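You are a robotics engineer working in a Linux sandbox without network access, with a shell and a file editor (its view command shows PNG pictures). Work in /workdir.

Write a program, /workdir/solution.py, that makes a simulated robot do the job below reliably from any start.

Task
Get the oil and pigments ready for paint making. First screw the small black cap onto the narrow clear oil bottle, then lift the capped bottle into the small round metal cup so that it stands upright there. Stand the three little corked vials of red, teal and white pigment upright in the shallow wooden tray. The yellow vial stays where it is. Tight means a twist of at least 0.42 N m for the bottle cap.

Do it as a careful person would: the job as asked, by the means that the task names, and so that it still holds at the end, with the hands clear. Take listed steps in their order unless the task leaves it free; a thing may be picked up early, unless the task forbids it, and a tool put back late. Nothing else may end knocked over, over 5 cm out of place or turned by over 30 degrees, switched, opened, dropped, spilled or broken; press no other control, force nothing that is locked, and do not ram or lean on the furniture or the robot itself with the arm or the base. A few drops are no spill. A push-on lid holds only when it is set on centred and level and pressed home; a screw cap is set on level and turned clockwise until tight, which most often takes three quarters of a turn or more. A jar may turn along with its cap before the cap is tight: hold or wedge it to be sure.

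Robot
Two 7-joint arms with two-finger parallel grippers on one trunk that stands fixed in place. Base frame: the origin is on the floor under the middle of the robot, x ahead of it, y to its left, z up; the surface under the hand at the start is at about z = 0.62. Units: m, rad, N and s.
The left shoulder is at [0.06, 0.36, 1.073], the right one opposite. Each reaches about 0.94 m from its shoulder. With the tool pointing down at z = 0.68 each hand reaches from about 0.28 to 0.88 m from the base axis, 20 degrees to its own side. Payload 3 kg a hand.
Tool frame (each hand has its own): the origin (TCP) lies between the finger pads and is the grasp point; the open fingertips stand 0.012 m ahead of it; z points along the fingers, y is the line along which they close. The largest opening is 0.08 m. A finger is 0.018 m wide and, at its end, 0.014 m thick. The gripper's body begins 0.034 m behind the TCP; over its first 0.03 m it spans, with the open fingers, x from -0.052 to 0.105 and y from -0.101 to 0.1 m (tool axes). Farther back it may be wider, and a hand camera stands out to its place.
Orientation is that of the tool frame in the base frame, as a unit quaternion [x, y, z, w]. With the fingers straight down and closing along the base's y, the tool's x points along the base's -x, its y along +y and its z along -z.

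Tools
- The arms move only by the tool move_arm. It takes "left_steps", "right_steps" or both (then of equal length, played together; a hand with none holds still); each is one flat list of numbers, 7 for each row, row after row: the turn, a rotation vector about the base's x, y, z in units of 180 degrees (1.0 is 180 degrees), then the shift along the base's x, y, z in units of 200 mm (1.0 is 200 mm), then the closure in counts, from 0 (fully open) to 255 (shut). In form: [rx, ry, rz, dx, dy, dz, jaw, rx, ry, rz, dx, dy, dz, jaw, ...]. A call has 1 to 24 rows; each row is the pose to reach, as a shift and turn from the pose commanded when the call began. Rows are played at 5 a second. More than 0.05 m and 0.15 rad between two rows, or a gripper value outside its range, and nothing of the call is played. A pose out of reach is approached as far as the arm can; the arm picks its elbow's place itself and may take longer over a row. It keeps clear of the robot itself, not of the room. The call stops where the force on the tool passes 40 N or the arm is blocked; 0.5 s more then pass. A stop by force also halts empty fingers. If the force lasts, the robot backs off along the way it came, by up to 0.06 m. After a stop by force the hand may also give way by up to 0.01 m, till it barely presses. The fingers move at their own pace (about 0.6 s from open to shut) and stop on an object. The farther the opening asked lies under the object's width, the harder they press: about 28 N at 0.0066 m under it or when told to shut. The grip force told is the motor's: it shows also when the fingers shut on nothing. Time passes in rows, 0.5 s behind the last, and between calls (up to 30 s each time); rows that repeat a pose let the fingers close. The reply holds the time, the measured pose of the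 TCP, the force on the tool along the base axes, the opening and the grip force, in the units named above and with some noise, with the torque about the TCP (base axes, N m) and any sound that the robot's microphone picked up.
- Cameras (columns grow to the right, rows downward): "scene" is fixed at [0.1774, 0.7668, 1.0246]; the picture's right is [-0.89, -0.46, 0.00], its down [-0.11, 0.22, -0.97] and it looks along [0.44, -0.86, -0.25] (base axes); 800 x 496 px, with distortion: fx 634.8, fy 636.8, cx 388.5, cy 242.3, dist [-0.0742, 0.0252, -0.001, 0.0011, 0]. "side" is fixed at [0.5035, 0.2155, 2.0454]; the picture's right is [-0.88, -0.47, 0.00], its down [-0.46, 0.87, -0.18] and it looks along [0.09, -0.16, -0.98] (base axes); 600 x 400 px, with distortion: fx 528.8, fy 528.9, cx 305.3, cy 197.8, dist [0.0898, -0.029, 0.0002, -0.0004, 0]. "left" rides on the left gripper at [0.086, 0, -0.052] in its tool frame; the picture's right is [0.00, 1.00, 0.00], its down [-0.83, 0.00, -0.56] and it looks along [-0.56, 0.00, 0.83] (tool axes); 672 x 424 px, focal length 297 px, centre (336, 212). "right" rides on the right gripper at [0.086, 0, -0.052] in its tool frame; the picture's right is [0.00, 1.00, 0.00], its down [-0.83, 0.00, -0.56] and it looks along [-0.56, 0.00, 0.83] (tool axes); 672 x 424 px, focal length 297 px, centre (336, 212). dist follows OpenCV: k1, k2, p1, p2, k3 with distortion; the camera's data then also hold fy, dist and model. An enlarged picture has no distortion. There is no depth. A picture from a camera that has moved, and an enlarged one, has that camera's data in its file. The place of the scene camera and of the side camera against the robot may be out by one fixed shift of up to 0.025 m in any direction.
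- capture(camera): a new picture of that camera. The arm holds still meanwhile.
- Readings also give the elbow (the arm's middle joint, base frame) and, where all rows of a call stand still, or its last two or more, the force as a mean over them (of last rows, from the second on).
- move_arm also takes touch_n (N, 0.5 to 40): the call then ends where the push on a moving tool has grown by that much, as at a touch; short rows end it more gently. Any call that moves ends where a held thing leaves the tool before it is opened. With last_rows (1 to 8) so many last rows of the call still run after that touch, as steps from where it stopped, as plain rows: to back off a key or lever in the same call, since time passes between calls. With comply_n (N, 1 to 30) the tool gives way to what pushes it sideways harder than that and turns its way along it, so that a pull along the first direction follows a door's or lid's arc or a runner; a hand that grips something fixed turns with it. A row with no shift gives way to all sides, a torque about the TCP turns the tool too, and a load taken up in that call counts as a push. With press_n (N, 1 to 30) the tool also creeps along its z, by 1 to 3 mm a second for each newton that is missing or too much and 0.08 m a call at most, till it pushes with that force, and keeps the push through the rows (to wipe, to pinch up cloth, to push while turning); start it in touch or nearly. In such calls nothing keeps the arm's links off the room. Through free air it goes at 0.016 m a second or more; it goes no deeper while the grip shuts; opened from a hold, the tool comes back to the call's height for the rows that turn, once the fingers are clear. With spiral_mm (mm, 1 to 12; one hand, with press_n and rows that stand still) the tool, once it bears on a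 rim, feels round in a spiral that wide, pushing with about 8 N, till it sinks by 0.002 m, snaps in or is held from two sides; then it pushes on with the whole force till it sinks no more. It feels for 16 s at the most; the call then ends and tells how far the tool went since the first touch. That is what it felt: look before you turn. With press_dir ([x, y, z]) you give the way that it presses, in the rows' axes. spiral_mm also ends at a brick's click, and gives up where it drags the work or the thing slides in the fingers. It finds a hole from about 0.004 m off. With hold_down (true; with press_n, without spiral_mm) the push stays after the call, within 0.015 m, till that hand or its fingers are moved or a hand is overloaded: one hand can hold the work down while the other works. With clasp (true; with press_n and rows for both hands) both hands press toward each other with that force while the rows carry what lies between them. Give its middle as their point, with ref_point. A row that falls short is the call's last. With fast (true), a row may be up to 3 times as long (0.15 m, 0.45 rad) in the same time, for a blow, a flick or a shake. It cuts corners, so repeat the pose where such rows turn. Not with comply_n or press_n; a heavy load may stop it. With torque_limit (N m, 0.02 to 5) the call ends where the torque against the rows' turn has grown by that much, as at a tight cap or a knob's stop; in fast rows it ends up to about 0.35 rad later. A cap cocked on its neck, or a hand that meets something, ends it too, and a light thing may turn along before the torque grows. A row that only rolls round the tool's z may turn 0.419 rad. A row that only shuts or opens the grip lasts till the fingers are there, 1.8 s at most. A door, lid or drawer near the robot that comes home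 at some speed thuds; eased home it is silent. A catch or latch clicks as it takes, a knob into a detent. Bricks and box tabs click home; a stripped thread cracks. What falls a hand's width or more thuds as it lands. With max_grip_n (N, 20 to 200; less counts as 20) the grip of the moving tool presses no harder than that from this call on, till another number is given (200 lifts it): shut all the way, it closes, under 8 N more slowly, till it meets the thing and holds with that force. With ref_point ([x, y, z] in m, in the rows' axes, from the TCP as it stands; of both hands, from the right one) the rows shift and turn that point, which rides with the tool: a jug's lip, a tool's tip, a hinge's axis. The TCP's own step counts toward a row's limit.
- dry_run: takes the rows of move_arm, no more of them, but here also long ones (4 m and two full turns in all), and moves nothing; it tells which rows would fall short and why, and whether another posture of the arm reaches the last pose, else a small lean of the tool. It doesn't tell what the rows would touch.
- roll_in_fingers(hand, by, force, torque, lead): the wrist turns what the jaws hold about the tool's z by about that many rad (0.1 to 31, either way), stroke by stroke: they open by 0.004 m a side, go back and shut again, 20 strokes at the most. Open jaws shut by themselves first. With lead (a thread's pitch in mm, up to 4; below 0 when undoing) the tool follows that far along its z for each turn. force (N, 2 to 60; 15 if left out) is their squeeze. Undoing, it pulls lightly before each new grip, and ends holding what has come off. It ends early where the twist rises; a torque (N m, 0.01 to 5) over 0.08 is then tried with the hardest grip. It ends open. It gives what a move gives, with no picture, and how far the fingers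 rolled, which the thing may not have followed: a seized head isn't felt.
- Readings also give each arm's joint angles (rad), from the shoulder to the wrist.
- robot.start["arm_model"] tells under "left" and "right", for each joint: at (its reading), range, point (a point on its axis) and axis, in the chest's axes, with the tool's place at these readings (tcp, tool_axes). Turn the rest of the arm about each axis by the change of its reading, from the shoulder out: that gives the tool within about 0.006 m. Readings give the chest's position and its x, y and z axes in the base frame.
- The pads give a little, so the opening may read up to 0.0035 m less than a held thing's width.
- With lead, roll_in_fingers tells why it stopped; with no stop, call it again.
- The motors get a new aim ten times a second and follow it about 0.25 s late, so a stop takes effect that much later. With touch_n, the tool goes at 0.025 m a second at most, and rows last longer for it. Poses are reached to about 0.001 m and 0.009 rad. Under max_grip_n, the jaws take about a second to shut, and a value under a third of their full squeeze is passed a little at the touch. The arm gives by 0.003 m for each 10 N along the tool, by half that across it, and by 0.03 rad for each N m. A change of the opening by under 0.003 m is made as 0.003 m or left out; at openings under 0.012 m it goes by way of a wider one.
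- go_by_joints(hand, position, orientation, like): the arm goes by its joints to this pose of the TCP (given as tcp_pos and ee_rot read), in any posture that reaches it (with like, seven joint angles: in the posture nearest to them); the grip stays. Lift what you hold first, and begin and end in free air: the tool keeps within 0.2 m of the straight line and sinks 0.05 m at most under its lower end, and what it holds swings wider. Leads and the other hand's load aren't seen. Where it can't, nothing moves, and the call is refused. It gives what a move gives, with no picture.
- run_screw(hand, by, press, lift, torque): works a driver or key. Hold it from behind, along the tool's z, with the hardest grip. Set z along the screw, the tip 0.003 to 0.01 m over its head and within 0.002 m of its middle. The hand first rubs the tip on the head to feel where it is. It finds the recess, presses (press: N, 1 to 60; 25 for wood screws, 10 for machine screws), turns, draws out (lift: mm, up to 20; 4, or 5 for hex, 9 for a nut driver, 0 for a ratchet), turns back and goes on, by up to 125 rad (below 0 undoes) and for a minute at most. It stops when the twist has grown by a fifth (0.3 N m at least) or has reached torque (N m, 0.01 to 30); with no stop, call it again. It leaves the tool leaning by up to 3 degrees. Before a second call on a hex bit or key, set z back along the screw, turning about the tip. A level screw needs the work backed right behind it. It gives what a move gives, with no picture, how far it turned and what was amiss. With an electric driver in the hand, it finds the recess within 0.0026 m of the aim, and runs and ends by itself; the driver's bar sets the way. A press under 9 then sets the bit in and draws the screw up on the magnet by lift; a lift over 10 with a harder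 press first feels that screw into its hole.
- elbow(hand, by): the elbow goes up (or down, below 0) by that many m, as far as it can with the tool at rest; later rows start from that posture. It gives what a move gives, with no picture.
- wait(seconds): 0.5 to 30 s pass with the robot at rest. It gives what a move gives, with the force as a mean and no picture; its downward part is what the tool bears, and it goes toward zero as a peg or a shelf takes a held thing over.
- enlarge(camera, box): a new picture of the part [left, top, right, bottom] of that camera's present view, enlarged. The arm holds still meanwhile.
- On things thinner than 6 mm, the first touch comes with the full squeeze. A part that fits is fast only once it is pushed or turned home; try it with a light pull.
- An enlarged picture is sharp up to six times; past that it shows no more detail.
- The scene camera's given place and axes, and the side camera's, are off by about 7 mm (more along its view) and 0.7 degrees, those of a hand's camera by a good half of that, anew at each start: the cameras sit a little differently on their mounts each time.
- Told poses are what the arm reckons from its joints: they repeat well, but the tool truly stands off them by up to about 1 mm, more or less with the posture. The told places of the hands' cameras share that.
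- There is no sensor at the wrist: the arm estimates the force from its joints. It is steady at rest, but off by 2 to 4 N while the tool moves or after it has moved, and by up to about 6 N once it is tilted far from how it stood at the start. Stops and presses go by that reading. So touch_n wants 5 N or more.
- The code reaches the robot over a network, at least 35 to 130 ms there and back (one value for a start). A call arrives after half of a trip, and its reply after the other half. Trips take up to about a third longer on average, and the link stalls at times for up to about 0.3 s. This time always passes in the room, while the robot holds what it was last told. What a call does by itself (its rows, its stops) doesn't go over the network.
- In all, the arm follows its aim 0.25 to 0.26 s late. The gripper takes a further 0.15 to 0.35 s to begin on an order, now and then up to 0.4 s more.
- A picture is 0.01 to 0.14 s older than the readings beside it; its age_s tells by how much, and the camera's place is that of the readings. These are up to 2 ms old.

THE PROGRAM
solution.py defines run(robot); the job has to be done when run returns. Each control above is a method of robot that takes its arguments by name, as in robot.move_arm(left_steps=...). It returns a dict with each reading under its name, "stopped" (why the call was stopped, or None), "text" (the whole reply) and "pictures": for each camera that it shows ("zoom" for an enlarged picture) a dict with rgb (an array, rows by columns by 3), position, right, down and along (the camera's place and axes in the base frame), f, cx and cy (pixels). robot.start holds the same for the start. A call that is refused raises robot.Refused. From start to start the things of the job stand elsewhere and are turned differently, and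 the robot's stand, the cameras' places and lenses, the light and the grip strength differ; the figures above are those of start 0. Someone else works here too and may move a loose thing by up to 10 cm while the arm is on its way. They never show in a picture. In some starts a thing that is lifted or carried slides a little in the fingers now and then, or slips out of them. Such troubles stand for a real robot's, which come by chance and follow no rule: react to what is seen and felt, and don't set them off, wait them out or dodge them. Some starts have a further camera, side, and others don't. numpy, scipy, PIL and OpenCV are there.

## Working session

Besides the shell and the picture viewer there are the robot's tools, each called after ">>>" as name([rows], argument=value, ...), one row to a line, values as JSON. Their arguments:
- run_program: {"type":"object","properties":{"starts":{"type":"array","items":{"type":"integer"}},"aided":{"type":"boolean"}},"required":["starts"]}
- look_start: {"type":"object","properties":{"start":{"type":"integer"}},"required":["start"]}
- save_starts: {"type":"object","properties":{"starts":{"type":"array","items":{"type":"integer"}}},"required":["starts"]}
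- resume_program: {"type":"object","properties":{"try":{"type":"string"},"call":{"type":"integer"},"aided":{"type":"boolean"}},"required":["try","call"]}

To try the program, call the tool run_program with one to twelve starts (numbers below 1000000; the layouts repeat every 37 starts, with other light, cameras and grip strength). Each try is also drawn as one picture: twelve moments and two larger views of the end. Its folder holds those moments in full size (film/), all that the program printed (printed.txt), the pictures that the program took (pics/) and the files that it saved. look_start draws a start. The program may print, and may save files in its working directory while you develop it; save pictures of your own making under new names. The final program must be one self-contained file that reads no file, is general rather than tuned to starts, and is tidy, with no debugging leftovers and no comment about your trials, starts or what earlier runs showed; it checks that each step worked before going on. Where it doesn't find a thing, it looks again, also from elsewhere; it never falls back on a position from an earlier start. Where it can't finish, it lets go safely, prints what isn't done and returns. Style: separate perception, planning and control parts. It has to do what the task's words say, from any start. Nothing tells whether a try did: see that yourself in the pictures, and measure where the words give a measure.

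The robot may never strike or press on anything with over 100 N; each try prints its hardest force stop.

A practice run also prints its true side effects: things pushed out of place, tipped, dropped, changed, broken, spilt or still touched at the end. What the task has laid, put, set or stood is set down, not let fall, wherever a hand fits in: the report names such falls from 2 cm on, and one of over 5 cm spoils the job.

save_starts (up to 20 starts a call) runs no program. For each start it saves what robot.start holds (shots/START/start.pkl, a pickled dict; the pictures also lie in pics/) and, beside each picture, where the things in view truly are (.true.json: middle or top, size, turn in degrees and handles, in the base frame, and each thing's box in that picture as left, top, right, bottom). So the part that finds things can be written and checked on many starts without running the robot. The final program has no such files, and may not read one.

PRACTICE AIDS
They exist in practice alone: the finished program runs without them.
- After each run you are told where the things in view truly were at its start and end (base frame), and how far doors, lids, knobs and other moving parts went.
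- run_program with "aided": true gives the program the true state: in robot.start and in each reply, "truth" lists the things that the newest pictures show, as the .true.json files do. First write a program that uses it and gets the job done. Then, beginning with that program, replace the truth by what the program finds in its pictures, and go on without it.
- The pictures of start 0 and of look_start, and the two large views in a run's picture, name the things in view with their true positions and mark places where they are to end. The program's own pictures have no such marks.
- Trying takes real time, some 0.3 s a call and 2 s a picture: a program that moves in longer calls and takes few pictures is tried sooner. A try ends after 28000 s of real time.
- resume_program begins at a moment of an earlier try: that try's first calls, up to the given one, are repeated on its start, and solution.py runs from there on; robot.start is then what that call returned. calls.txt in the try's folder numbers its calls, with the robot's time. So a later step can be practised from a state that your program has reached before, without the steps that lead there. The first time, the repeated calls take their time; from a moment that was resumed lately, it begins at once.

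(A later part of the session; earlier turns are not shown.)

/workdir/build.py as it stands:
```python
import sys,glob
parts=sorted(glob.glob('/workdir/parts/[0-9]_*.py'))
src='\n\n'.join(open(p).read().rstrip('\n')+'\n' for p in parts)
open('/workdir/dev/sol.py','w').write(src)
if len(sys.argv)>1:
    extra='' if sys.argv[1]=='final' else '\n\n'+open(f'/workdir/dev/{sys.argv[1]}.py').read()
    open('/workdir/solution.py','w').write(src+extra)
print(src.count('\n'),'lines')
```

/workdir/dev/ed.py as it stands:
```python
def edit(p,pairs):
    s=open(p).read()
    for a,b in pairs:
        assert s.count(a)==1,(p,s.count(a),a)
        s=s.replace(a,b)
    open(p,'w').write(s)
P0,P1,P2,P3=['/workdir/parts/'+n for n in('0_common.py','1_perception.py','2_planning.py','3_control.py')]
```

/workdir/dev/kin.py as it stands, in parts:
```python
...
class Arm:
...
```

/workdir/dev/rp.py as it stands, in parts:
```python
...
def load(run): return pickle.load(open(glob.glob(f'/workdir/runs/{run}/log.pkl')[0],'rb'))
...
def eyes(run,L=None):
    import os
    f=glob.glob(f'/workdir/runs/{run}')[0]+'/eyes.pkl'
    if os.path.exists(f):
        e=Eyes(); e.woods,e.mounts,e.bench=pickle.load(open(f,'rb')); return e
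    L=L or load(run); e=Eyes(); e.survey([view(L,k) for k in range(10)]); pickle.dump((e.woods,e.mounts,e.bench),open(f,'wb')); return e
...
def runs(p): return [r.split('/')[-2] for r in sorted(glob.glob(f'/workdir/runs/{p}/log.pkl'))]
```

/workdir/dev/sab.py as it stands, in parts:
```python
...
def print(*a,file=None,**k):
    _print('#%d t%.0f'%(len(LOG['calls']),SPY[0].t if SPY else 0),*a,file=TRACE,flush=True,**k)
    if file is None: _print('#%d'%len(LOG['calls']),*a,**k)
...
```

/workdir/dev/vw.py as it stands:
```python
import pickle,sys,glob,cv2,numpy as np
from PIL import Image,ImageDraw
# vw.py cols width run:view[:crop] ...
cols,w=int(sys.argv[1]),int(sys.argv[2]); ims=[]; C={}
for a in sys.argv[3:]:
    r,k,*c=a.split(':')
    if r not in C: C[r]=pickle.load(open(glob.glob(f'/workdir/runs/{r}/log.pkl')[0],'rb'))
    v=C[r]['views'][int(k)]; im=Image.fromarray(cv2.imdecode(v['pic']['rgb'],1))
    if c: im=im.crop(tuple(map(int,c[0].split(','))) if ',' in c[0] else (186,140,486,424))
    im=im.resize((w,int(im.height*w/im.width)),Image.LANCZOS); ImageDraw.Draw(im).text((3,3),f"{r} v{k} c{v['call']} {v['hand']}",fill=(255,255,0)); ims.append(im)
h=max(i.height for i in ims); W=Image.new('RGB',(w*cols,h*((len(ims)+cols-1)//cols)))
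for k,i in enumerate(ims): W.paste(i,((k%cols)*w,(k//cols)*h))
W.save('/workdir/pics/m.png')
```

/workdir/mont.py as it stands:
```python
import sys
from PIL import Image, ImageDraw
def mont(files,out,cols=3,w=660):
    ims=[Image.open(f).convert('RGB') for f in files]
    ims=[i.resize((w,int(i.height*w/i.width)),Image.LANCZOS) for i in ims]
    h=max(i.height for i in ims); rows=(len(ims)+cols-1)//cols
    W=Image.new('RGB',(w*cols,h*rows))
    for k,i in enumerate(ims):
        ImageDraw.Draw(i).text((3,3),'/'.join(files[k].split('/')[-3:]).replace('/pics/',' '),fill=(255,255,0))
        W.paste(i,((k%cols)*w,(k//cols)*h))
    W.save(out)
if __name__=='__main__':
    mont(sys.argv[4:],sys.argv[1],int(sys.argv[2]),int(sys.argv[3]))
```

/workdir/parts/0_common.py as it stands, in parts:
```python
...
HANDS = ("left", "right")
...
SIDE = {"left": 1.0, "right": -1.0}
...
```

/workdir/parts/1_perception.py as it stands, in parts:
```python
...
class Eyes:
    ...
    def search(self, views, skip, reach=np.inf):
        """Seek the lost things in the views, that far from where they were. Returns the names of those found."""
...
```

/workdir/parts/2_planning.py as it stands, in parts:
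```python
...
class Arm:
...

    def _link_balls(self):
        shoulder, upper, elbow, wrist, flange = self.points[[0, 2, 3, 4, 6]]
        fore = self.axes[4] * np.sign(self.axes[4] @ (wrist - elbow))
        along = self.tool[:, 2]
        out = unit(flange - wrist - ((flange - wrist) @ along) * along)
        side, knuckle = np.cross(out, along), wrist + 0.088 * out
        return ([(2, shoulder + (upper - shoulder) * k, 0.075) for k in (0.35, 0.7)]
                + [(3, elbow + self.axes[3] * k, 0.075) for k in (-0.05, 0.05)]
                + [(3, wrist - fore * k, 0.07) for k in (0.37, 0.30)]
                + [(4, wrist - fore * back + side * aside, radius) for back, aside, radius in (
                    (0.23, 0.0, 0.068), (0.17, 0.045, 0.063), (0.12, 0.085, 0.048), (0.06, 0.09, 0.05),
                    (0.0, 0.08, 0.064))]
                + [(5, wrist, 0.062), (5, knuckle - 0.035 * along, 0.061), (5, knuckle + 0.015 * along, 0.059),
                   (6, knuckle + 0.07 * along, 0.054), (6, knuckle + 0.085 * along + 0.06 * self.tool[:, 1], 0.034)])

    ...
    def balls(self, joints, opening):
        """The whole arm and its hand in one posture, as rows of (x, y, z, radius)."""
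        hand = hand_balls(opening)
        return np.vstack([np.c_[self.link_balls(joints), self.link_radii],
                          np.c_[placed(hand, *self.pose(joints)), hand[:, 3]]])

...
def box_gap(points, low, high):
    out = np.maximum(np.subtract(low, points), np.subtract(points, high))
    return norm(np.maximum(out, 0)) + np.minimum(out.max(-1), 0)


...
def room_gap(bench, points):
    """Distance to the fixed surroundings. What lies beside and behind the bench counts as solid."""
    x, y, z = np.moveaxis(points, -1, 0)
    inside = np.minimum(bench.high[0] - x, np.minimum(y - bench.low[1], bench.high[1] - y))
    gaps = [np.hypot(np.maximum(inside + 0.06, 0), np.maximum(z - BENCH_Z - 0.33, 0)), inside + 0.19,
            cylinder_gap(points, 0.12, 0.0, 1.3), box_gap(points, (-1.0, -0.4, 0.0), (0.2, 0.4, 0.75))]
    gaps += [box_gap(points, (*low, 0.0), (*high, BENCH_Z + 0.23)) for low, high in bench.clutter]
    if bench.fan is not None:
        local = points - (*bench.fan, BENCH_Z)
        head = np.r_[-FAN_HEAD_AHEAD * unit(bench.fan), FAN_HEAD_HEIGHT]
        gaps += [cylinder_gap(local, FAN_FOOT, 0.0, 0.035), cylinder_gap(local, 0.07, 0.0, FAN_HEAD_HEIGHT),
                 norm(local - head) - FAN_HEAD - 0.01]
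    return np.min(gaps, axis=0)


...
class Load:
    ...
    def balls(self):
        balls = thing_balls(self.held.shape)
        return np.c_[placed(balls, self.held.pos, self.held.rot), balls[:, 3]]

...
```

```bash
cd /workdir; export OMP_NUM_THREADS=1 OPENBLAS_NUM_THREADS=1; python3 - <<'E'
import sys,json; sys.path[:0]=['dev']
from rp import *
L=load('031_start18')
for k,v in enumerate(L['views'][:30]): print(k,v['call'],v['hand'],v['pic']['position'],v['pic']['along'])
E
python3 dev/vw.py 2 840 031_start18:5 031_start18:16 031_start18:21 031_start18:22; cat runs/031_start18/printed.txt | head -20
```

```text
0 0 left [0.445 0.158 0.982] [ 0.563 -0.002 -0.827]
1 0 right [ 0.527 -0.299  0.992] [ 0.561 -0.002 -0.828]
2 3 left [0.501 0.03  1.102] [ 0.23   0.234 -0.945]
3 5 left [0.436 0.203 0.982] [ 0.542 -0.146 -0.827]
4 7 left [0.526 0.186 1.122] [ 0.109 -0.311 -0.944]
5 9 left [0.344 0.38  1.132] [ 0.493 -0.272 -0.827]
6 11 right [ 0.5   -0.029  1.102] [ 0.232 -0.235 -0.944]
7 13 right [ 0.436 -0.202  0.982] [ 0.546  0.144 -0.825]
8 15 right [ 0.525 -0.185  1.122] [ 0.114  0.311 -0.944]
9 17 right [ 0.343 -0.381  1.132] [ 0.494  0.267 -0.827]
10 22 right [0.37  0.09  0.926] [ 0.404  0.699 -0.591]
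11 25 right [0.369 0.09  0.776] [ 0.404  0.698 -0.591]
12 26 left [0.345 0.38  1.132] [ 0.493 -0.272 -0.827]
13 28 right [0.397 0.137 0.776] [ 0.404  0.699 -0.591]
14 34 left [0.643 0.082 0.761] [-0.542 -0.148 -0.828]
15 36 left [0.644 0.082 0.686] [-0.541 -0.148 -0.828]
16 52 left [0.344 0.381 1.132] [ 0.495 -0.268 -0.827]
17 53 right [ 0.344 -0.381  1.132] [ 0.492  0.268 -0.828]
18 56 left [0.349 0.225 0.907] [ 0.484 -0.282 -0.828]
19 58 left [0.349 0.226 0.833] [ 0.484 -0.282 -0.829]
20 62 left [0.458 0.28  0.862] [ 0.489 -0.281 -0.826]
21 67 left [0.457 0.28  0.908] [ 0.488 -0.281 -0.827]
22 72 left [0.45  0.306 0.926] [ 0.619 -0.517 -0.592]
23 78 left [0.344 0.381 1.132] [ 0.493 -0.267 -0.828]
24 79 right [ 0.344 -0.381  1.132] [ 0.492  0.268 -0.828]
25 84 left [0.449 0.307 0.925] [ 0.619 -0.521 -0.588]
26 90 left [0.344 0.382 1.132] [ 0.488 -0.272 -0.83 ]
27 91 right [ 0.344 -0.381  1.132] [ 0.492  0.269 -0.828]
28 96 left [0.449 0.306 0.925] [ 0.618 -0.517 -0.592]
29 102 left [0.344 0.382 1.132] [ 0.492 -0.272 -0.827]
#41 SAB dropped cap [0.56  0.06  0.762]
#41 Trouble: the cap slipped out of the fingers
#73 Trouble: the hand touched something on the way to the bottle
#85 Trouble: the hand touched something on the way to the bottle
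#97 Trouble: the hand touched something on the way to the bottle
#109 Trouble: the hand touched something on the way to the bottle
#121 Trouble: the hand touched something on the way to the bottle
#133 Trouble: the hand touched something on the way to the bottle
#145 Trouble: the hand touched something on the way to the bottle
#157 Trouble: the hand touched something on the way to the bottle
#169 Trouble: the hand touched something on the way to the bottle
#181 Trouble: the hand touched something on the way to the bottle
#193 Trouble: the hand touched something on the way to the bottle
#205 Trouble: the hand touched something on the way to the bottle
#217 Trouble: the hand touched something on the way to the bottle
#289 Not done: the cap is not tight on the bottle
#289 Not done: the bottle does not stand in the cup
#289 END views 81 sim 498 real 1834
```

View /workdir/pics/m.png

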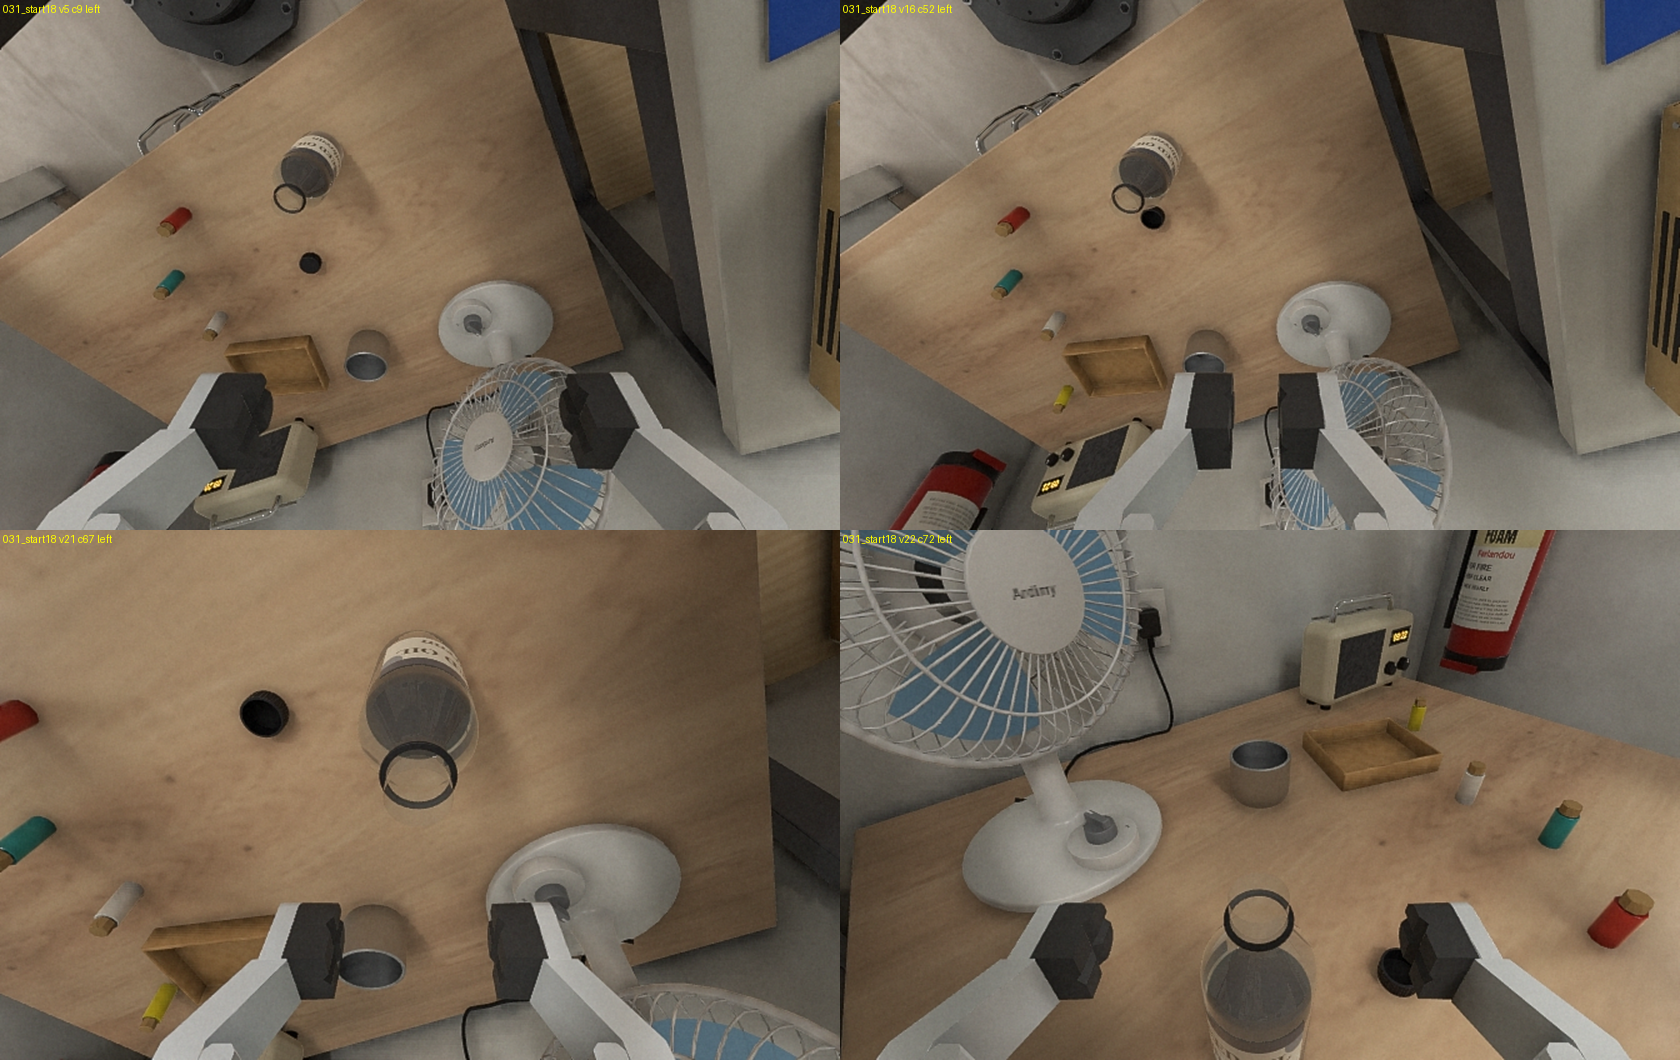

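```bash
cd /workdir; export OMP_NUM_THREADS=1 OPENBLAS_NUM_THREADS=1; cat > dev/t20.py <<'E'
import sys,json,os; sys.path[:0]=['dev']
from rp import *
from scipy.ndimage import map_coordinates
rows=[]
for r in runs('02[39]_*')+runs('031_*'):
    if not os.path.exists(f'runs/{r}/eyes.pkl'): continue
    e=eyes(r); L=load(r); p=L['views'][5]['pic']; im=cv2.imdecode(p['rgb'],1).astype(float).mean(2)
    R=np.array([p['right'],p['down'],p['along']]); o=p['position']
    ys=np.arange(0.40,0.75,0.001); xs=np.arange(0.55,0.7,0.005)
    P=np.stack(np.broadcast_arrays(xs[:,None],ys[None],0.85),-1); c=(P-o)@R.T
    u,v=p['cx']+p['f']*c[...,0]/c[...,2],p['cy']+p['f']*c[...,1]/c[...,2]
    prof=map_coordinates(im,[v,u],order=1).mean(0); d=np.gradient(prof); k=np.argmax(d*(ys>e.bench.high[1]-0.02)*(ys<e.bench.high[1]+0.12))
    rows.append((e.bench.high[1],ys[k],o[1],o[2])); print(r,e.bench.low,e.bench.high,round(ys[k],3),round(ys[k]-e.bench.high[1],3))
rows=np.array(rows); s=(rows[:,1]-rows[:,2])/(rows[:,3]-0.85)
A=np.c_[np.ones(len(s)),s]; x=np.linalg.lstsq(A,rows[:,2]+s*rows[:,3]-rows[:,0],rcond=None)[0]; print('offset,z of lower edge',x,(A@x-(rows[:,2]+s*rows[:,3]-rows[:,0])).round(3))
E
python3 dev/t20.py
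```

```text
023_start101 [ 0.36  -0.425] [1.07 0.57] 0.594 0.024
023_start102 [ 0.31  -0.475] [1.025 0.515] 0.558 0.043
023_start103 [ 0.36  -0.475] [1.075 0.52 ] 0.556 0.036
023_start104 [ 0.36  -0.425] [1.07 0.57] 0.594 0.024
023_start105 [ 0.36  -0.425] [1.07 0.57] 0.606 0.036
023_start106 [ 0.41  -0.475] [1.125 0.515] 0.561 0.046
023_start107 [ 0.36  -0.475] [1.075 0.515] 0.563 0.048
023_start108 [ 0.36  -0.475] [1.075 0.52 ] 0.552 0.032
023_start109 [ 0.36  -0.475] [1.07  0.515] 0.559 0.044
023_start110 [ 0.36  -0.475] [1.07 0.52] 0.557 0.037
023_start111 [ 0.36  -0.525] [1.075 0.47 ] 0.518 0.048
023_start112 [ 0.265 -0.575] [0.975 0.42 ] 0.467 0.047
029_start113 [ 0.31 -0.43] [1.025 0.565] 0.598 0.033
029_start114 [ 0.31  -0.525] [1.02 0.47] 0.509 0.039
029_start115 [ 0.36 -0.53] [1.075 0.465] 0.513 0.048
029_start116 [ 0.41  -0.425] [1.12 0.57] 0.597 0.027
029_start117 [ 0.36 -0.48] [1.075 0.52 ] 0.554 0.034
029_start118 [ 0.36  -0.475] [1.07  0.515] 0.557 0.042
029_start119 [ 0.36  -0.425] [1.075 0.57 ] 0.607 0.037
029_start120 [ 0.36  -0.425] [1.07  0.565] 0.61 0.045
029_start121 [ 0.36  -0.525] [1.07  0.465] 0.507 0.042
029_start122 [ 0.41  -0.475] [1.125 0.515] 0.553 0.038
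029_start123 [ 0.36 -0.53] [1.075 0.47 ] 0.511 0.041
029_start124 [ 0.36 -0.53] [1.075 0.47 ] 0.514 0.044
031_start18 [ 0.31  -0.525] [1.02  0.465] 0.511 0.046
offset,z of lower edge [0.058 0.82 ] [ 0.011 -0.004  0.003  0.011 -0.002 -0.008 -0.01   0.007 -0.005  0.002 -0.005  0.001  0.001  0.005 -0.004  0.008  0.005 -0.003 -0.003 -0.012  0.002  0.001  0.003 -0.001 -0.002]
```

```bash
cd /workdir; export OMP_NUM_THREADS=1 OPENBLAS_NUM_THREADS=1; python3 - <<'E'
import sys,json; sys.path[:0]=['dev']
from rp import *
def ray(c,u,v,k1=0):
    x,y=(u-c['cx'])/c['f'],(v-c['cy'])/c['f']; r2=x*x+y*y; x,y=x/(1+k1*r2),y/(1+k1*r2)
    return np.array(c['position']),np.array(c['along'])+x*np.array(c['right'])+y*np.array(c['down'])
def at(s,u,v,z):
    j=json.load(open(f'shots/{s}/pics/000_side.json')); o,d=ray(j,u,v,0.08); return o+d*(z-o[2])/d[2]
for u,v in ((417,100),(130,636)): print(at(18,u/2,v/2,0.74))
for u,v in ((1336-1200+600-600,192),(680-600,297)): print(at(1,u if u>100 else u,v,0.74))
print(at(1,735-600,192,0.74), at(75,150,241,0.74),at(75,398,352,0.74),at(31,1561-1200,423-400,0.74),at(31,1676-1200,691-400,0.74),at(80,777-600,757-400,0.74))
L=load('031_start18')
import re
for r in runs('0[23]*'):
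    L=load(r)
    for k,(n,kw,o) in enumerate(L['calls'],1):
        t=o.get('text','')
        m=re.search(r'the \w+ [\w ]+ leant on[^\n]*',t)
        if m:
            h=m[0].split()[1]; print(r,k,n,m[0],o[h+'_tcp_pos'],o[h+'_joint angles'])
E
```

```text
[0.149 0.335 0.74 ]
[ 0.162 -0.318  0.74 ]
[0.17  0.502 0.74 ]
[-0.189  0.501  0.74 ]
[0.169 0.505 0.74 ] [0.153 0.486 0.74 ] [ 0.155 -0.507  0.74 ] [ 0.155 -0.491  0.74 ] [0.174 0.49  0.74 ] [0.191 0.491 0.74 ]
031_start18 73 move_arm the left forearm leant on something, up to 17 N [0.4867, 0.2749, 0.7564] [-0.206, 0.766, 0.007, 2.573, 2.243, 1.653, -0.157]
031_start18 85 move_arm the left forearm leant on something, up to 11 N [0.4868, 0.2751, 0.7644] [-0.195, 0.74, -0.002, 2.587, 2.241, 1.655, -0.147]
031_start18 97 move_arm the left forearm leant on something, up to 19 N [0.4866, 0.2751, 0.7587] [-0.202, 0.757, 0.003, 2.578, 2.243, 1.653, -0.154]
031_start18 109 move_arm the left forearm leant on something, up to 19 N [0.4861, 0.2747, 0.7588] [-0.201, 0.759, 0.002, 2.576, 2.241, 1.658, -0.154]
031_start18 121 move_arm the left forearm leant on something, up to 22 N [0.4864, 0.2736, 0.7459] [-0.206, 0.806, 0.005, 2.546, 2.232, 1.663, -0.169]
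031_start18 133 move_arm the left forearm leant on something, up to 18 N [0.4864, 0.2748, 0.756] [-0.197, 0.766, -0.002, 2.571, 2.241, 1.656, -0.152]
031_start18 145 move_arm the left forearm leant on something, up to 26 N [0.486, 0.2752, 0.7689] [-0.206, 0.723, 0.005, 2.597, 2.236, 1.642, -0.143]
031_start18 157 move_arm the left forearm leant on something, up to 21 N [0.4865, 0.275, 0.7674] [-0.209, 0.73, 0.009, 2.594, 2.238, 1.646, -0.147]
031_start18 169 move_arm the left forearm leant on something, up to 21 N [0.4862, 0.2748, 0.7656] [-0.208, 0.735, 0.007, 2.59, 2.236, 1.646, -0.145]
031_start18 181 move_arm the left forearm leant on something, up to 30 N [0.4865, 0.275, 0.7596] [-0.201, 0.752, 0.002, 2.58, 2.239, 1.649, -0.15]
031_start18 193 move_arm the left forearm leant on something, up to 18 N [0.4867, 0.2753, 0.7592] [-0.195, 0.756, -0.002, 2.578, 2.243, 1.656, -0.154]
031_start18 205 move_arm the left forearm leant on something, up to 14 N [0.4862, 0.2747, 0.7606] [-0.201, 0.754, 0.002, 2.58, 2.239, 1.656, -0.154]
031_start18 217 move_arm the left forearm leant on something, up to 19 N [0.4863, 0.2749, 0.7612] [-0.213, 0.749, 0.012, 2.581, 2.236, 1.644, -0.155]
```

```bash
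cd /workdir; python3 mont.py pics/m.png 2 800 runs/031_start18/film/05_148s.png runs/031_start18/film/06_183s.png runs/031_start18/film/07_230s.png runs/031_start18/film/08_287s.png; grep -n "^73\|^ *73" runs/031_start18/calls.txt | head -3;  python3 - <<'E'
import pickle
L=pickle.load(open('runs/031_start18/log.pkl','rb'))
print(L['calls'][72][2]['text'][700:]); print(L['start']['text'][:3000] if 'text' in L['start'] else L['start'].keys())
E
```

```text
73:73 148.1 s move_arm
ant on something, up to 17 N
chest position: [-0.0001, -0.0001, 1.073]
chest axes: [[1.0, 0.0, 0.0], [0.0, 1.0, 0.0], [0.0, 0.0, 1.0]]
stops so far: 1
stopped in row 16 (left hand): the arm was blocked; the commanded pose is now the measured one
t: 0.0
left_tcp_pos: [0.5319, 0.1583, 0.9304]
left_ee_rot: [0.0, 1.0, 0.0, 0.0]
left_force: [0.0, 0.0, 0.0]
left_ft_torque: [0.0, 0.0, 0.0]
left_opening: 0.08
left_gripper_force: 0.1
left_joint angles: [0.333, 0.105, 0.072, 2.339, -0.012, 0.698, 0.412]
left_elbow: [0.1671, 0.317, 1.3792]
right_tcp_pos: [0.6129, -0.3, 0.9398]
right_ee_rot: [0.0, 1.0, 0.0, -0.001]
right_force: [0.0, 0.0, 0.0]
right_ft_torque: [0.0, 0.0, 0.0]
right_opening: 0.08
right_gripper_force: 0.0
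right_joint angles: [0.086, 0.197, 0.023, 2.178, -0.005, 0.768, 0.112]
right_elbow: [0.2018, -0.3461, 1.3671]
chest position: [-0.0001, -0.0001, 1.073]
chest axes: [[1.0, 0.0, 0.0], [0.0, 1.0, 0.0], [0.0, 0.0, 1.0]]
```

View /workdir/pics/m.png

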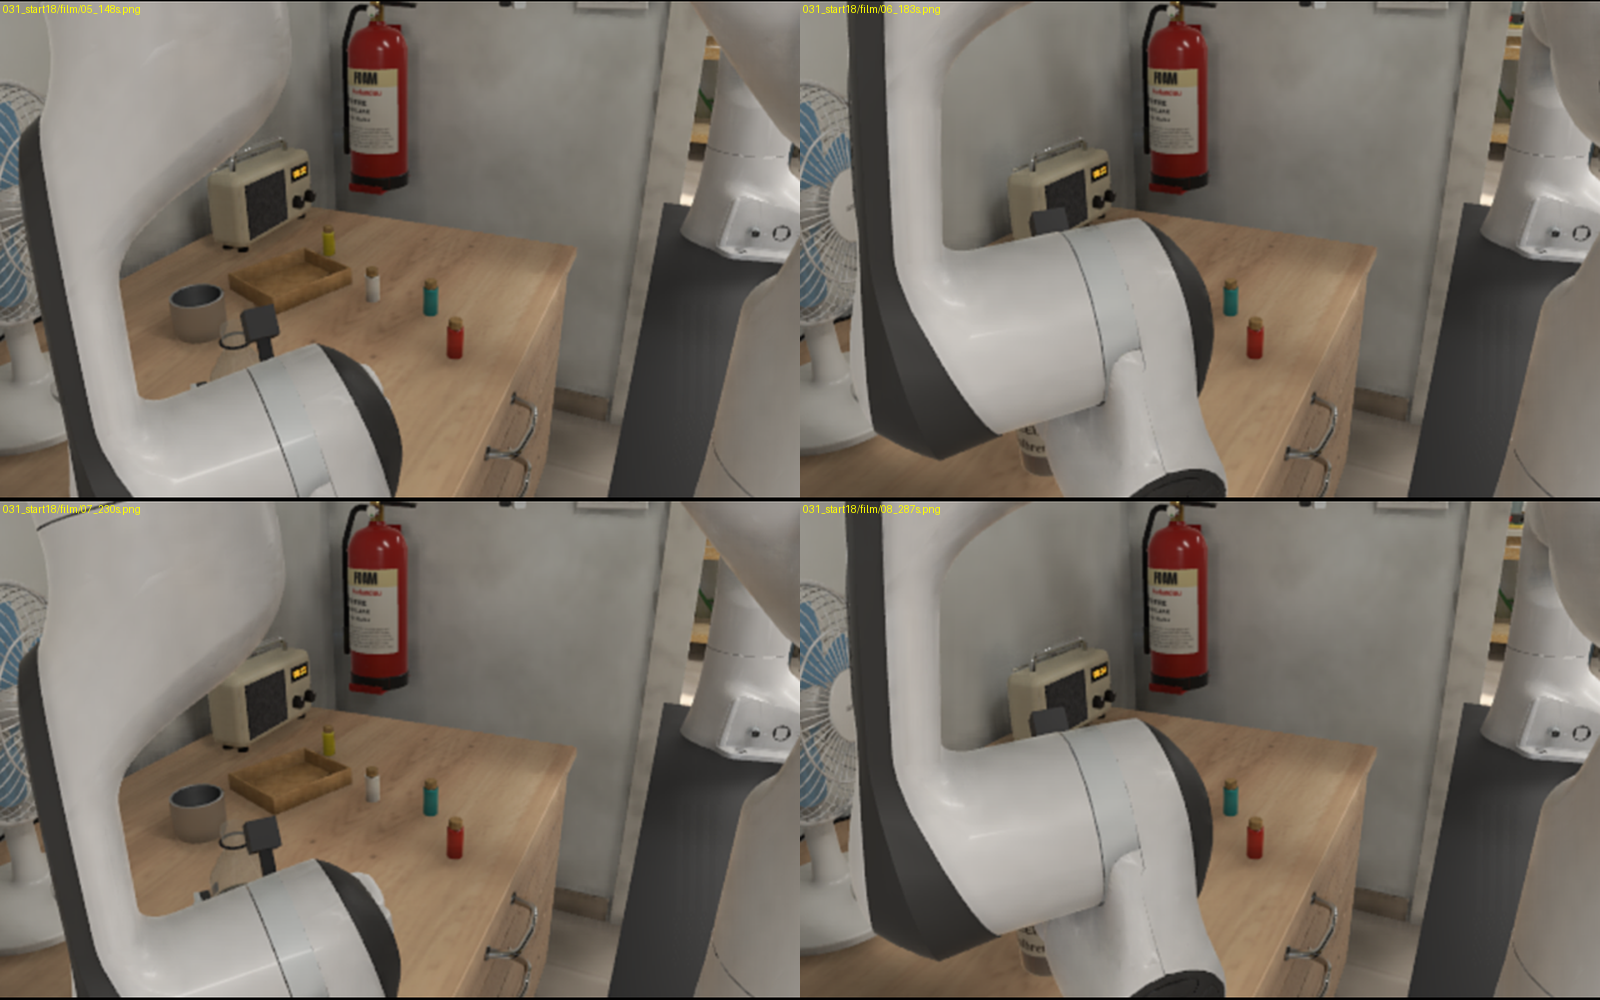

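```bash
cd /workdir; export OMP_NUM_THREADS=1 OPENBLAS_NUM_THREADS=1; grep -n "side" dev/kin.py | head; cat > dev/ov.py <<'E'
import sys,json; sys.path[:0]=['dev']
from rp import *
from PIL import Image,ImageDraw
W=Image.new('RGB',(1800,1200))
for n,s in enumerate(sys.argv[1:5]):
    s,cam=s.split(':')
    st=pickle.load(open(f'shots/{s}/start.pkl','rb')); j=json.load(open(f'shots/{s}/pics/000_{cam}.json'))
    im=Image.open(f'shots/{s}/pics/000_{cam}.png').convert('RGB'); k=900/im.width
    im=im.resize((900,int(im.height*k)),Image.LANCZOS); d=ImageDraw.Draw(im); R=np.array([j['right'],j['down'],j['along']])
    for h in HANDS:
        for x in Arm(st,h).balls(np.array(st[h+'_joint angles']),0.08)[:16]:
            c=R@(x[:3]-j['position'])
            if c[2]<0.15: continue
            q=c[:2]/c[2]; q=q*(1+j['dist'][0]*min(q@q,1))
            u,v=(j['cx']+j['f']*q[0])*k,(j['cy']+j['f']*q[1])*k; r=j['f']*x[3]/c[2]*k
            d.ellipse((u-r,v-r,u+r,v+r),outline=(255,0,0) if h=='left' else (0,255,0))
    W.paste(im,((n%2)*900,(n//2)*600))
W.save('pics/m.png')
E
python3 dev/ov.py 80:side 1:side 75:side 24:side
```

```text
24:    """tool leaning outward by tilt toward azimuth az; camera on the low side unless flip"""
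```

View /workdir/pics/m.png

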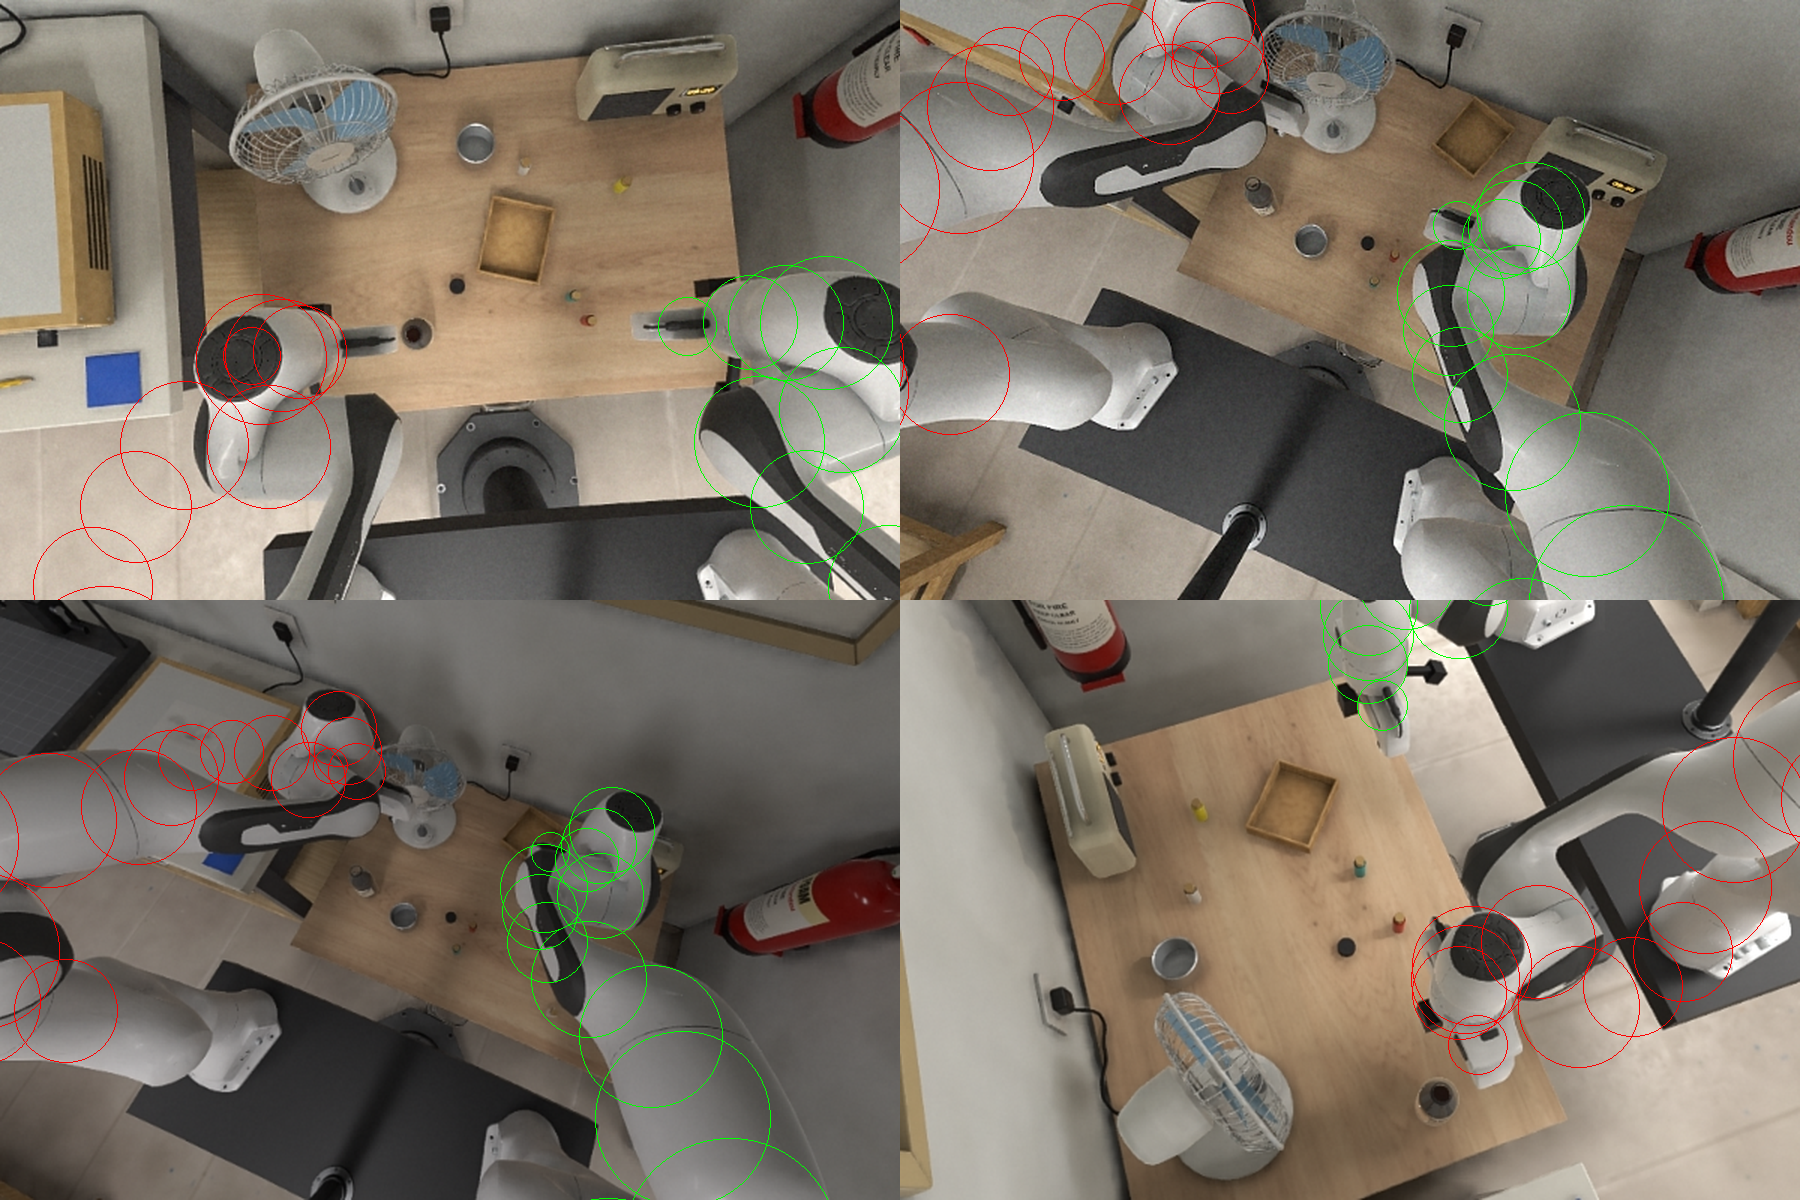

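```bash
cd /workdir; export OMP_NUM_THREADS=1 OPENBLAS_NUM_THREADS=1; cp -r parts old/parts_h; cat dev/ed.py; python3 - <<'E'
import sys; sys.path[:0]=['dev']
from ed import *
edit(P2,[('''        side, knuckle = np.cross(out, along), wrist + 0.088 * out
''','''        mirror, knuckle = -SIDE[self.hand], wrist + 0.088 * out
        side = mirror * np.cross(out, along)
'''),
('''knuckle + 0.085 * along + 0.06 * self.tool[:, 1], 0.034)''','''knuckle + 0.085 * along + 0.06 * mirror * self.tool[:, 1], 0.034)'''),
('''    def _link_balls(self):
''','''    def _link_balls(self):
        """Balls (link, centre, radius) that cover the links; the left arm is the mirror image of the right."""
'''),
('box_gap(points, (-1.0, -0.4, 0.0), (0.2, 0.4, 0.75))','box_gap(points, (-1.0, -0.52, 0.0), (0.2, 0.52, 0.75))')])
E
python3 build.py; python3 dev/ov.py 80:side 1:side 31:side 18:scene
```

```text
def edit(p,pairs):
    s=open(p).read()
    for a,b in pairs:
        assert s.count(a)==1,(p,s.count(a),a)
        s=s.replace(a,b)
    open(p,'w').write(s)
P0,P1,P2,P3=['/workdir/parts/'+n for n in('0_common.py','1_perception.py','2_planning.py','3_control.py')]
2106 lines
```

View /workdir/pics/m.png

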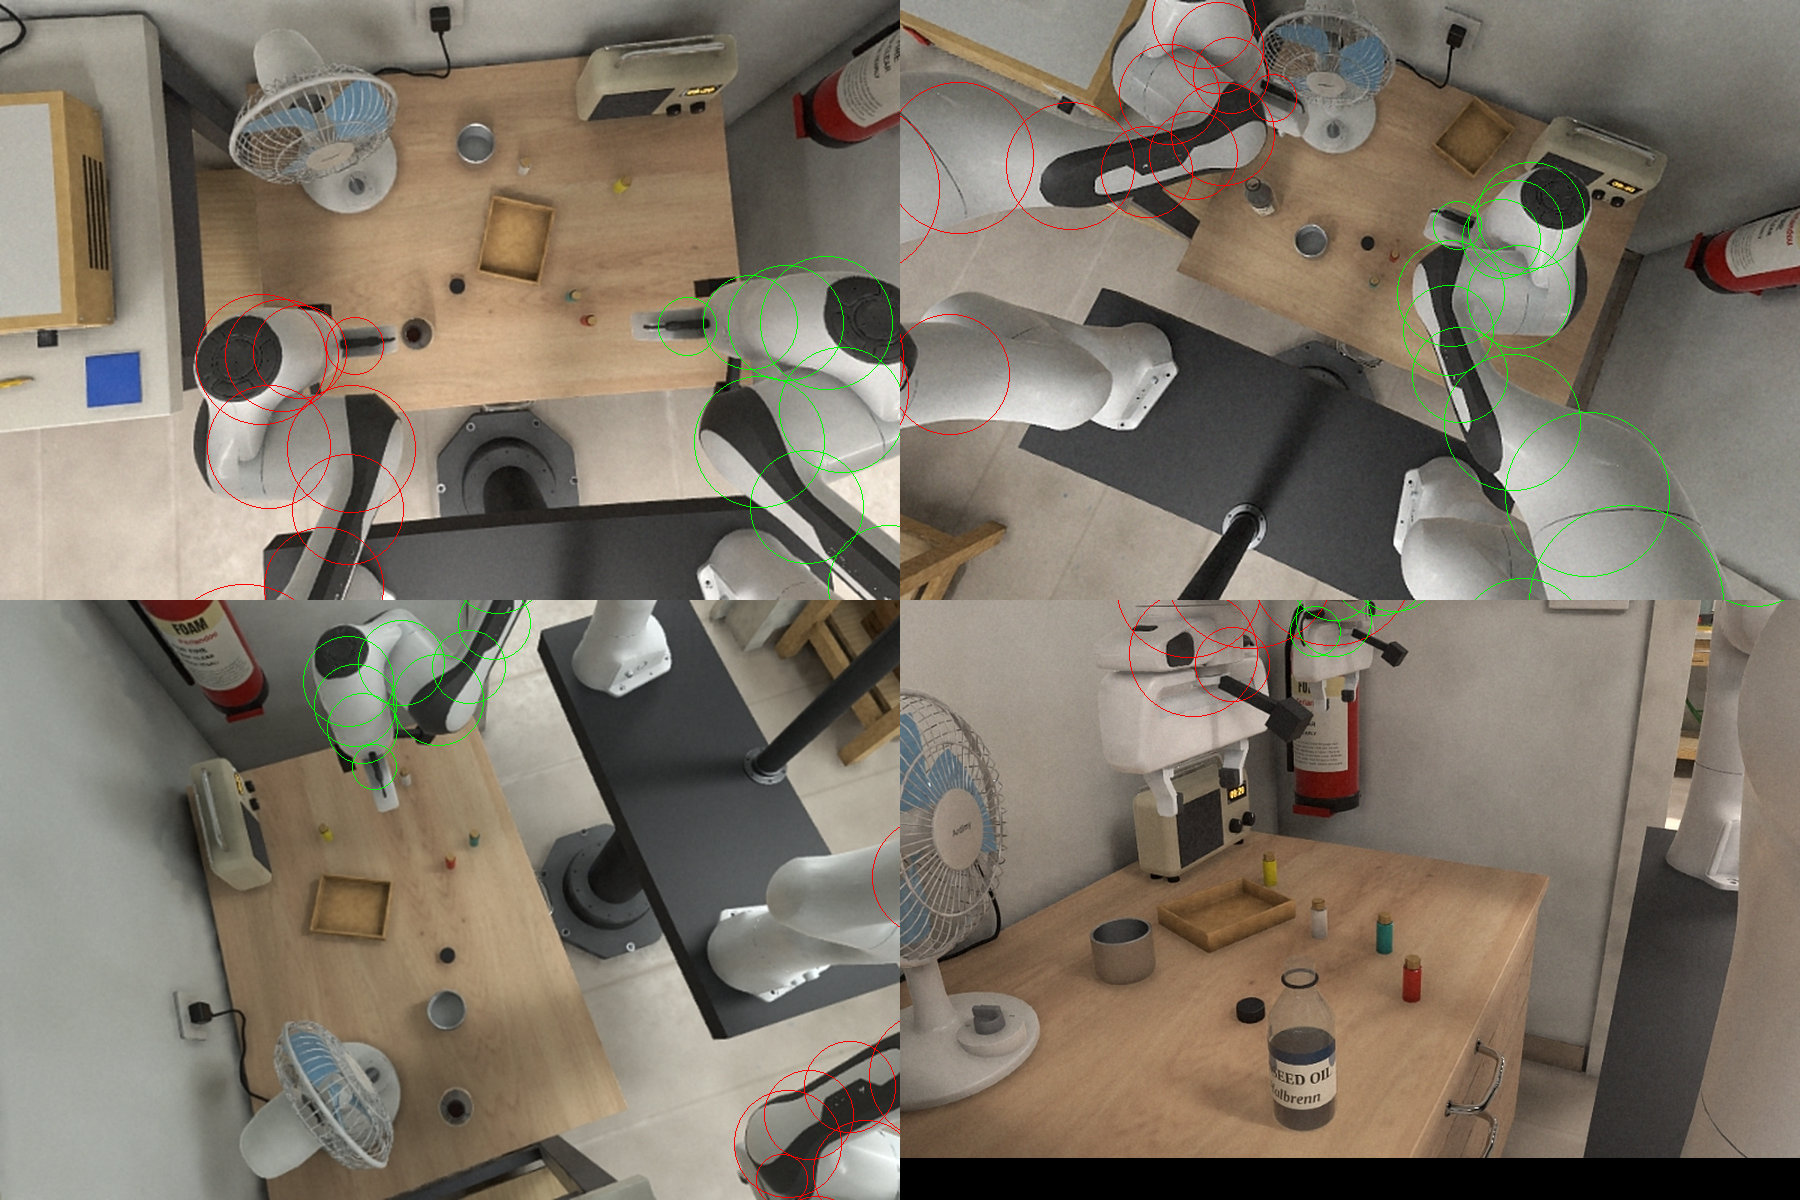

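```bash
cd /workdir; export OMP_NUM_THREADS=1 OPENBLAS_NUM_THREADS=1; python3 - <<'E'
import sys; sys.path[:0]=['dev']
from rp import *
L=load('031_start18'); e=eyes('031_start18',L); arm=Arm(L['start'],'left')
q=np.array(L['calls'][72][2]['left_joint angles']); b=arm.balls(q,0.08)
print(np.c_[b[:16],room_gap(e.bench,b[:16,:3])-b[:16,3]][7:13])
E
sed -n 183,290p parts/3_control.py
```

```text
[[ 0.399  0.457  1.01   0.063  0.028]
 [ 0.415  0.486  0.955  0.048 -0.008]
 [ 0.407  0.487  0.896  0.05  -0.012]
 [ 0.389  0.477  0.838  0.064 -0.016]
 [ 0.339  0.416  0.851  0.062  0.047]
 [ 0.3    0.43   0.765  0.061  0.034]]

    def overview(self):
        """Look over the bench from more and more places, until each thing has shown or the places are used up."""
        self.rest_both()
        views, unseen = [], set(self.eyes.shapes)
        for hand, *pose in [(hand,) for hand in HANDS] + plan_viewpoints():
            if pose:
                self.rest(OTHER[hand])
                joints, reached = self.hands.arms[hand].natural(*pose)
                way = reached and plan_transit(self.space(hand), joints)
                if not way:
                    continue
                self.hands.go(hand, way)
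            views.append(self.view(hand))
            unseen -= self.eyes.update(views[-1], ())
            if len(views) > 4:
                self.eyes.lost |= unseen
            unseen = unseen - self.eyes.search(views, (), np.inf if len(views) > 3 else self.NEARBY) | self.eyes.lost
            if not unseen:
                break
        self.missing = set(self.eyes.lost)

    def find(self, *names):
        """The named things, after a new look over the bench if anything has got lost."""
        if self.eyes.lost - self.missing:
            self.overview()
        for name in self.eyes.lost.intersection(names):
            raise Impasse(f"the {name} is nowhere to be found")
        return [self.things[name] for name in names]

    # ---- getting about

    def space(self, hand, other_at_rest=False):
        hands, other = self.hands, self.hands.arms[OTHER[hand]]
        balls = other.balls(other.rest, WIDEST) if other_at_rest else hands.balls(OTHER[hand])
        things = [thing for name, thing in self.things.items() if name not in self.carried()]
        return Space(hands.arms[hand], hands.joints(hand), self.eyes.bench, things, balls, self.tried)

    def spaces(self):
        return [self.space(hand, other_at_rest=True) for hand in HANDS]

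    def transit(self, hand, joints):
        way = plan_transit(self.space(hand), joints, self.hands.opening(hand))
        if way is None:
            raise Trouble(f"no free way for the {hand} arm")
        self.hands.go(hand, way)

    def rest(self, hand):
        if np.abs(self.hands.joints(hand) - self.hands.arms[hand].rest).max() > 0.3:
            self.transit(hand, self.hands.arms[hand].rest)

    def rest_both(self):
        """The arm that came last goes back first, unless the other is in its way."""
        self.attempt(self.rest, self.latest)
        self.rest(OTHER[self.latest])
        self.rest(self.latest)

    def move_in(self, hand, pos, rot, step, touch):
        """A guarded move toward something, remembered so that the hand can leave the same way."""
        self.ways_out[hand].append(self.hands.aim[hand][0])
        return self.hands.move(hand, pos, rot, step, touch_n=touch)

    def back_out(self, hand):
        while self.ways_out[hand]:
            expect_free(self.hands.move(hand, self.ways_out[hand].pop(), step=0.015))

    def let_go(self, hand):
        if self.hands.jaw[hand] == 0:
            self.hands.set_opening(hand, self.hands.opening(hand) + RELEASE_PLAY + 0.002)
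        self.loads[hand] = None
        self.back_out(hand)

    # ---- picking and placing

    def take_hold(self, grasp, stations):
        """Come to a grasp by way of the stations, following the thing with the camera while the way is free, and close."""
        hand, hands, planned = grasp.hand, self.hands, grasp.load.held.carried_to(grasp.pos, grasp.rot)
        name, pos, self.latest = planned.name, grasp.pos, hand
        self.tried.append(grasp)
        self.transit(hand, grasp.postures[-1])
        hands.set_opening(hand, grasp.opening)
        for k, station in enumerate(stations):
            if k and self.move_in(hand, pos + station, grasp.rot, 0.006, 10):
                raise Trouble(f"the hand touched something on the way to the {name}")
            changed, before = self.look(hand, name, insist=not k), pos
            pos = grasp.pos + self.things[name].grip_point - planned.grip_point
            if norm(pos - before) > (0.012 if k else 0.04) or norm(self.things[name].axis - planned.axis) > 0.15:
                raise Trouble(f"the {name} is not where it was")
            if ((changed or norm(pos - grasp.pos) > 0.008)
                    and not self.space(hand).without(name).allows(pos + stations[k:], grasp.rot, grasp.opening)):
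                raise Trouble(f"the way to the {name} is no longer free")
            hands.settle(hand, pos + station, grasp.rot, 0.003 if station.any() else 0.0008)
        self.close_on(hand, name, grasp.load.width)
        self.tried.pop()

    def close_on(self, hand, name, width):
        hands = self.hands
        hands.set_opening(hand, 0.0)
        if not -0.008 < hands.opening(hand) - width < 0.003:
            raise Trouble(f"the fingers did not close on the {name} as expected")

    def pick(self, grasp):
        self.take_hold(grasp, (RISE[-1], np.zeros(3)))
        self.loads[grasp.hand] = replace(grasp.load, width=self.hands.opening(grasp.hand))
        self.ways_out[grasp.hand].clear()

    def check_grip(self, hand, stopped=None):
        """Feel that the fingers still hold the load, and by the same part."""
```

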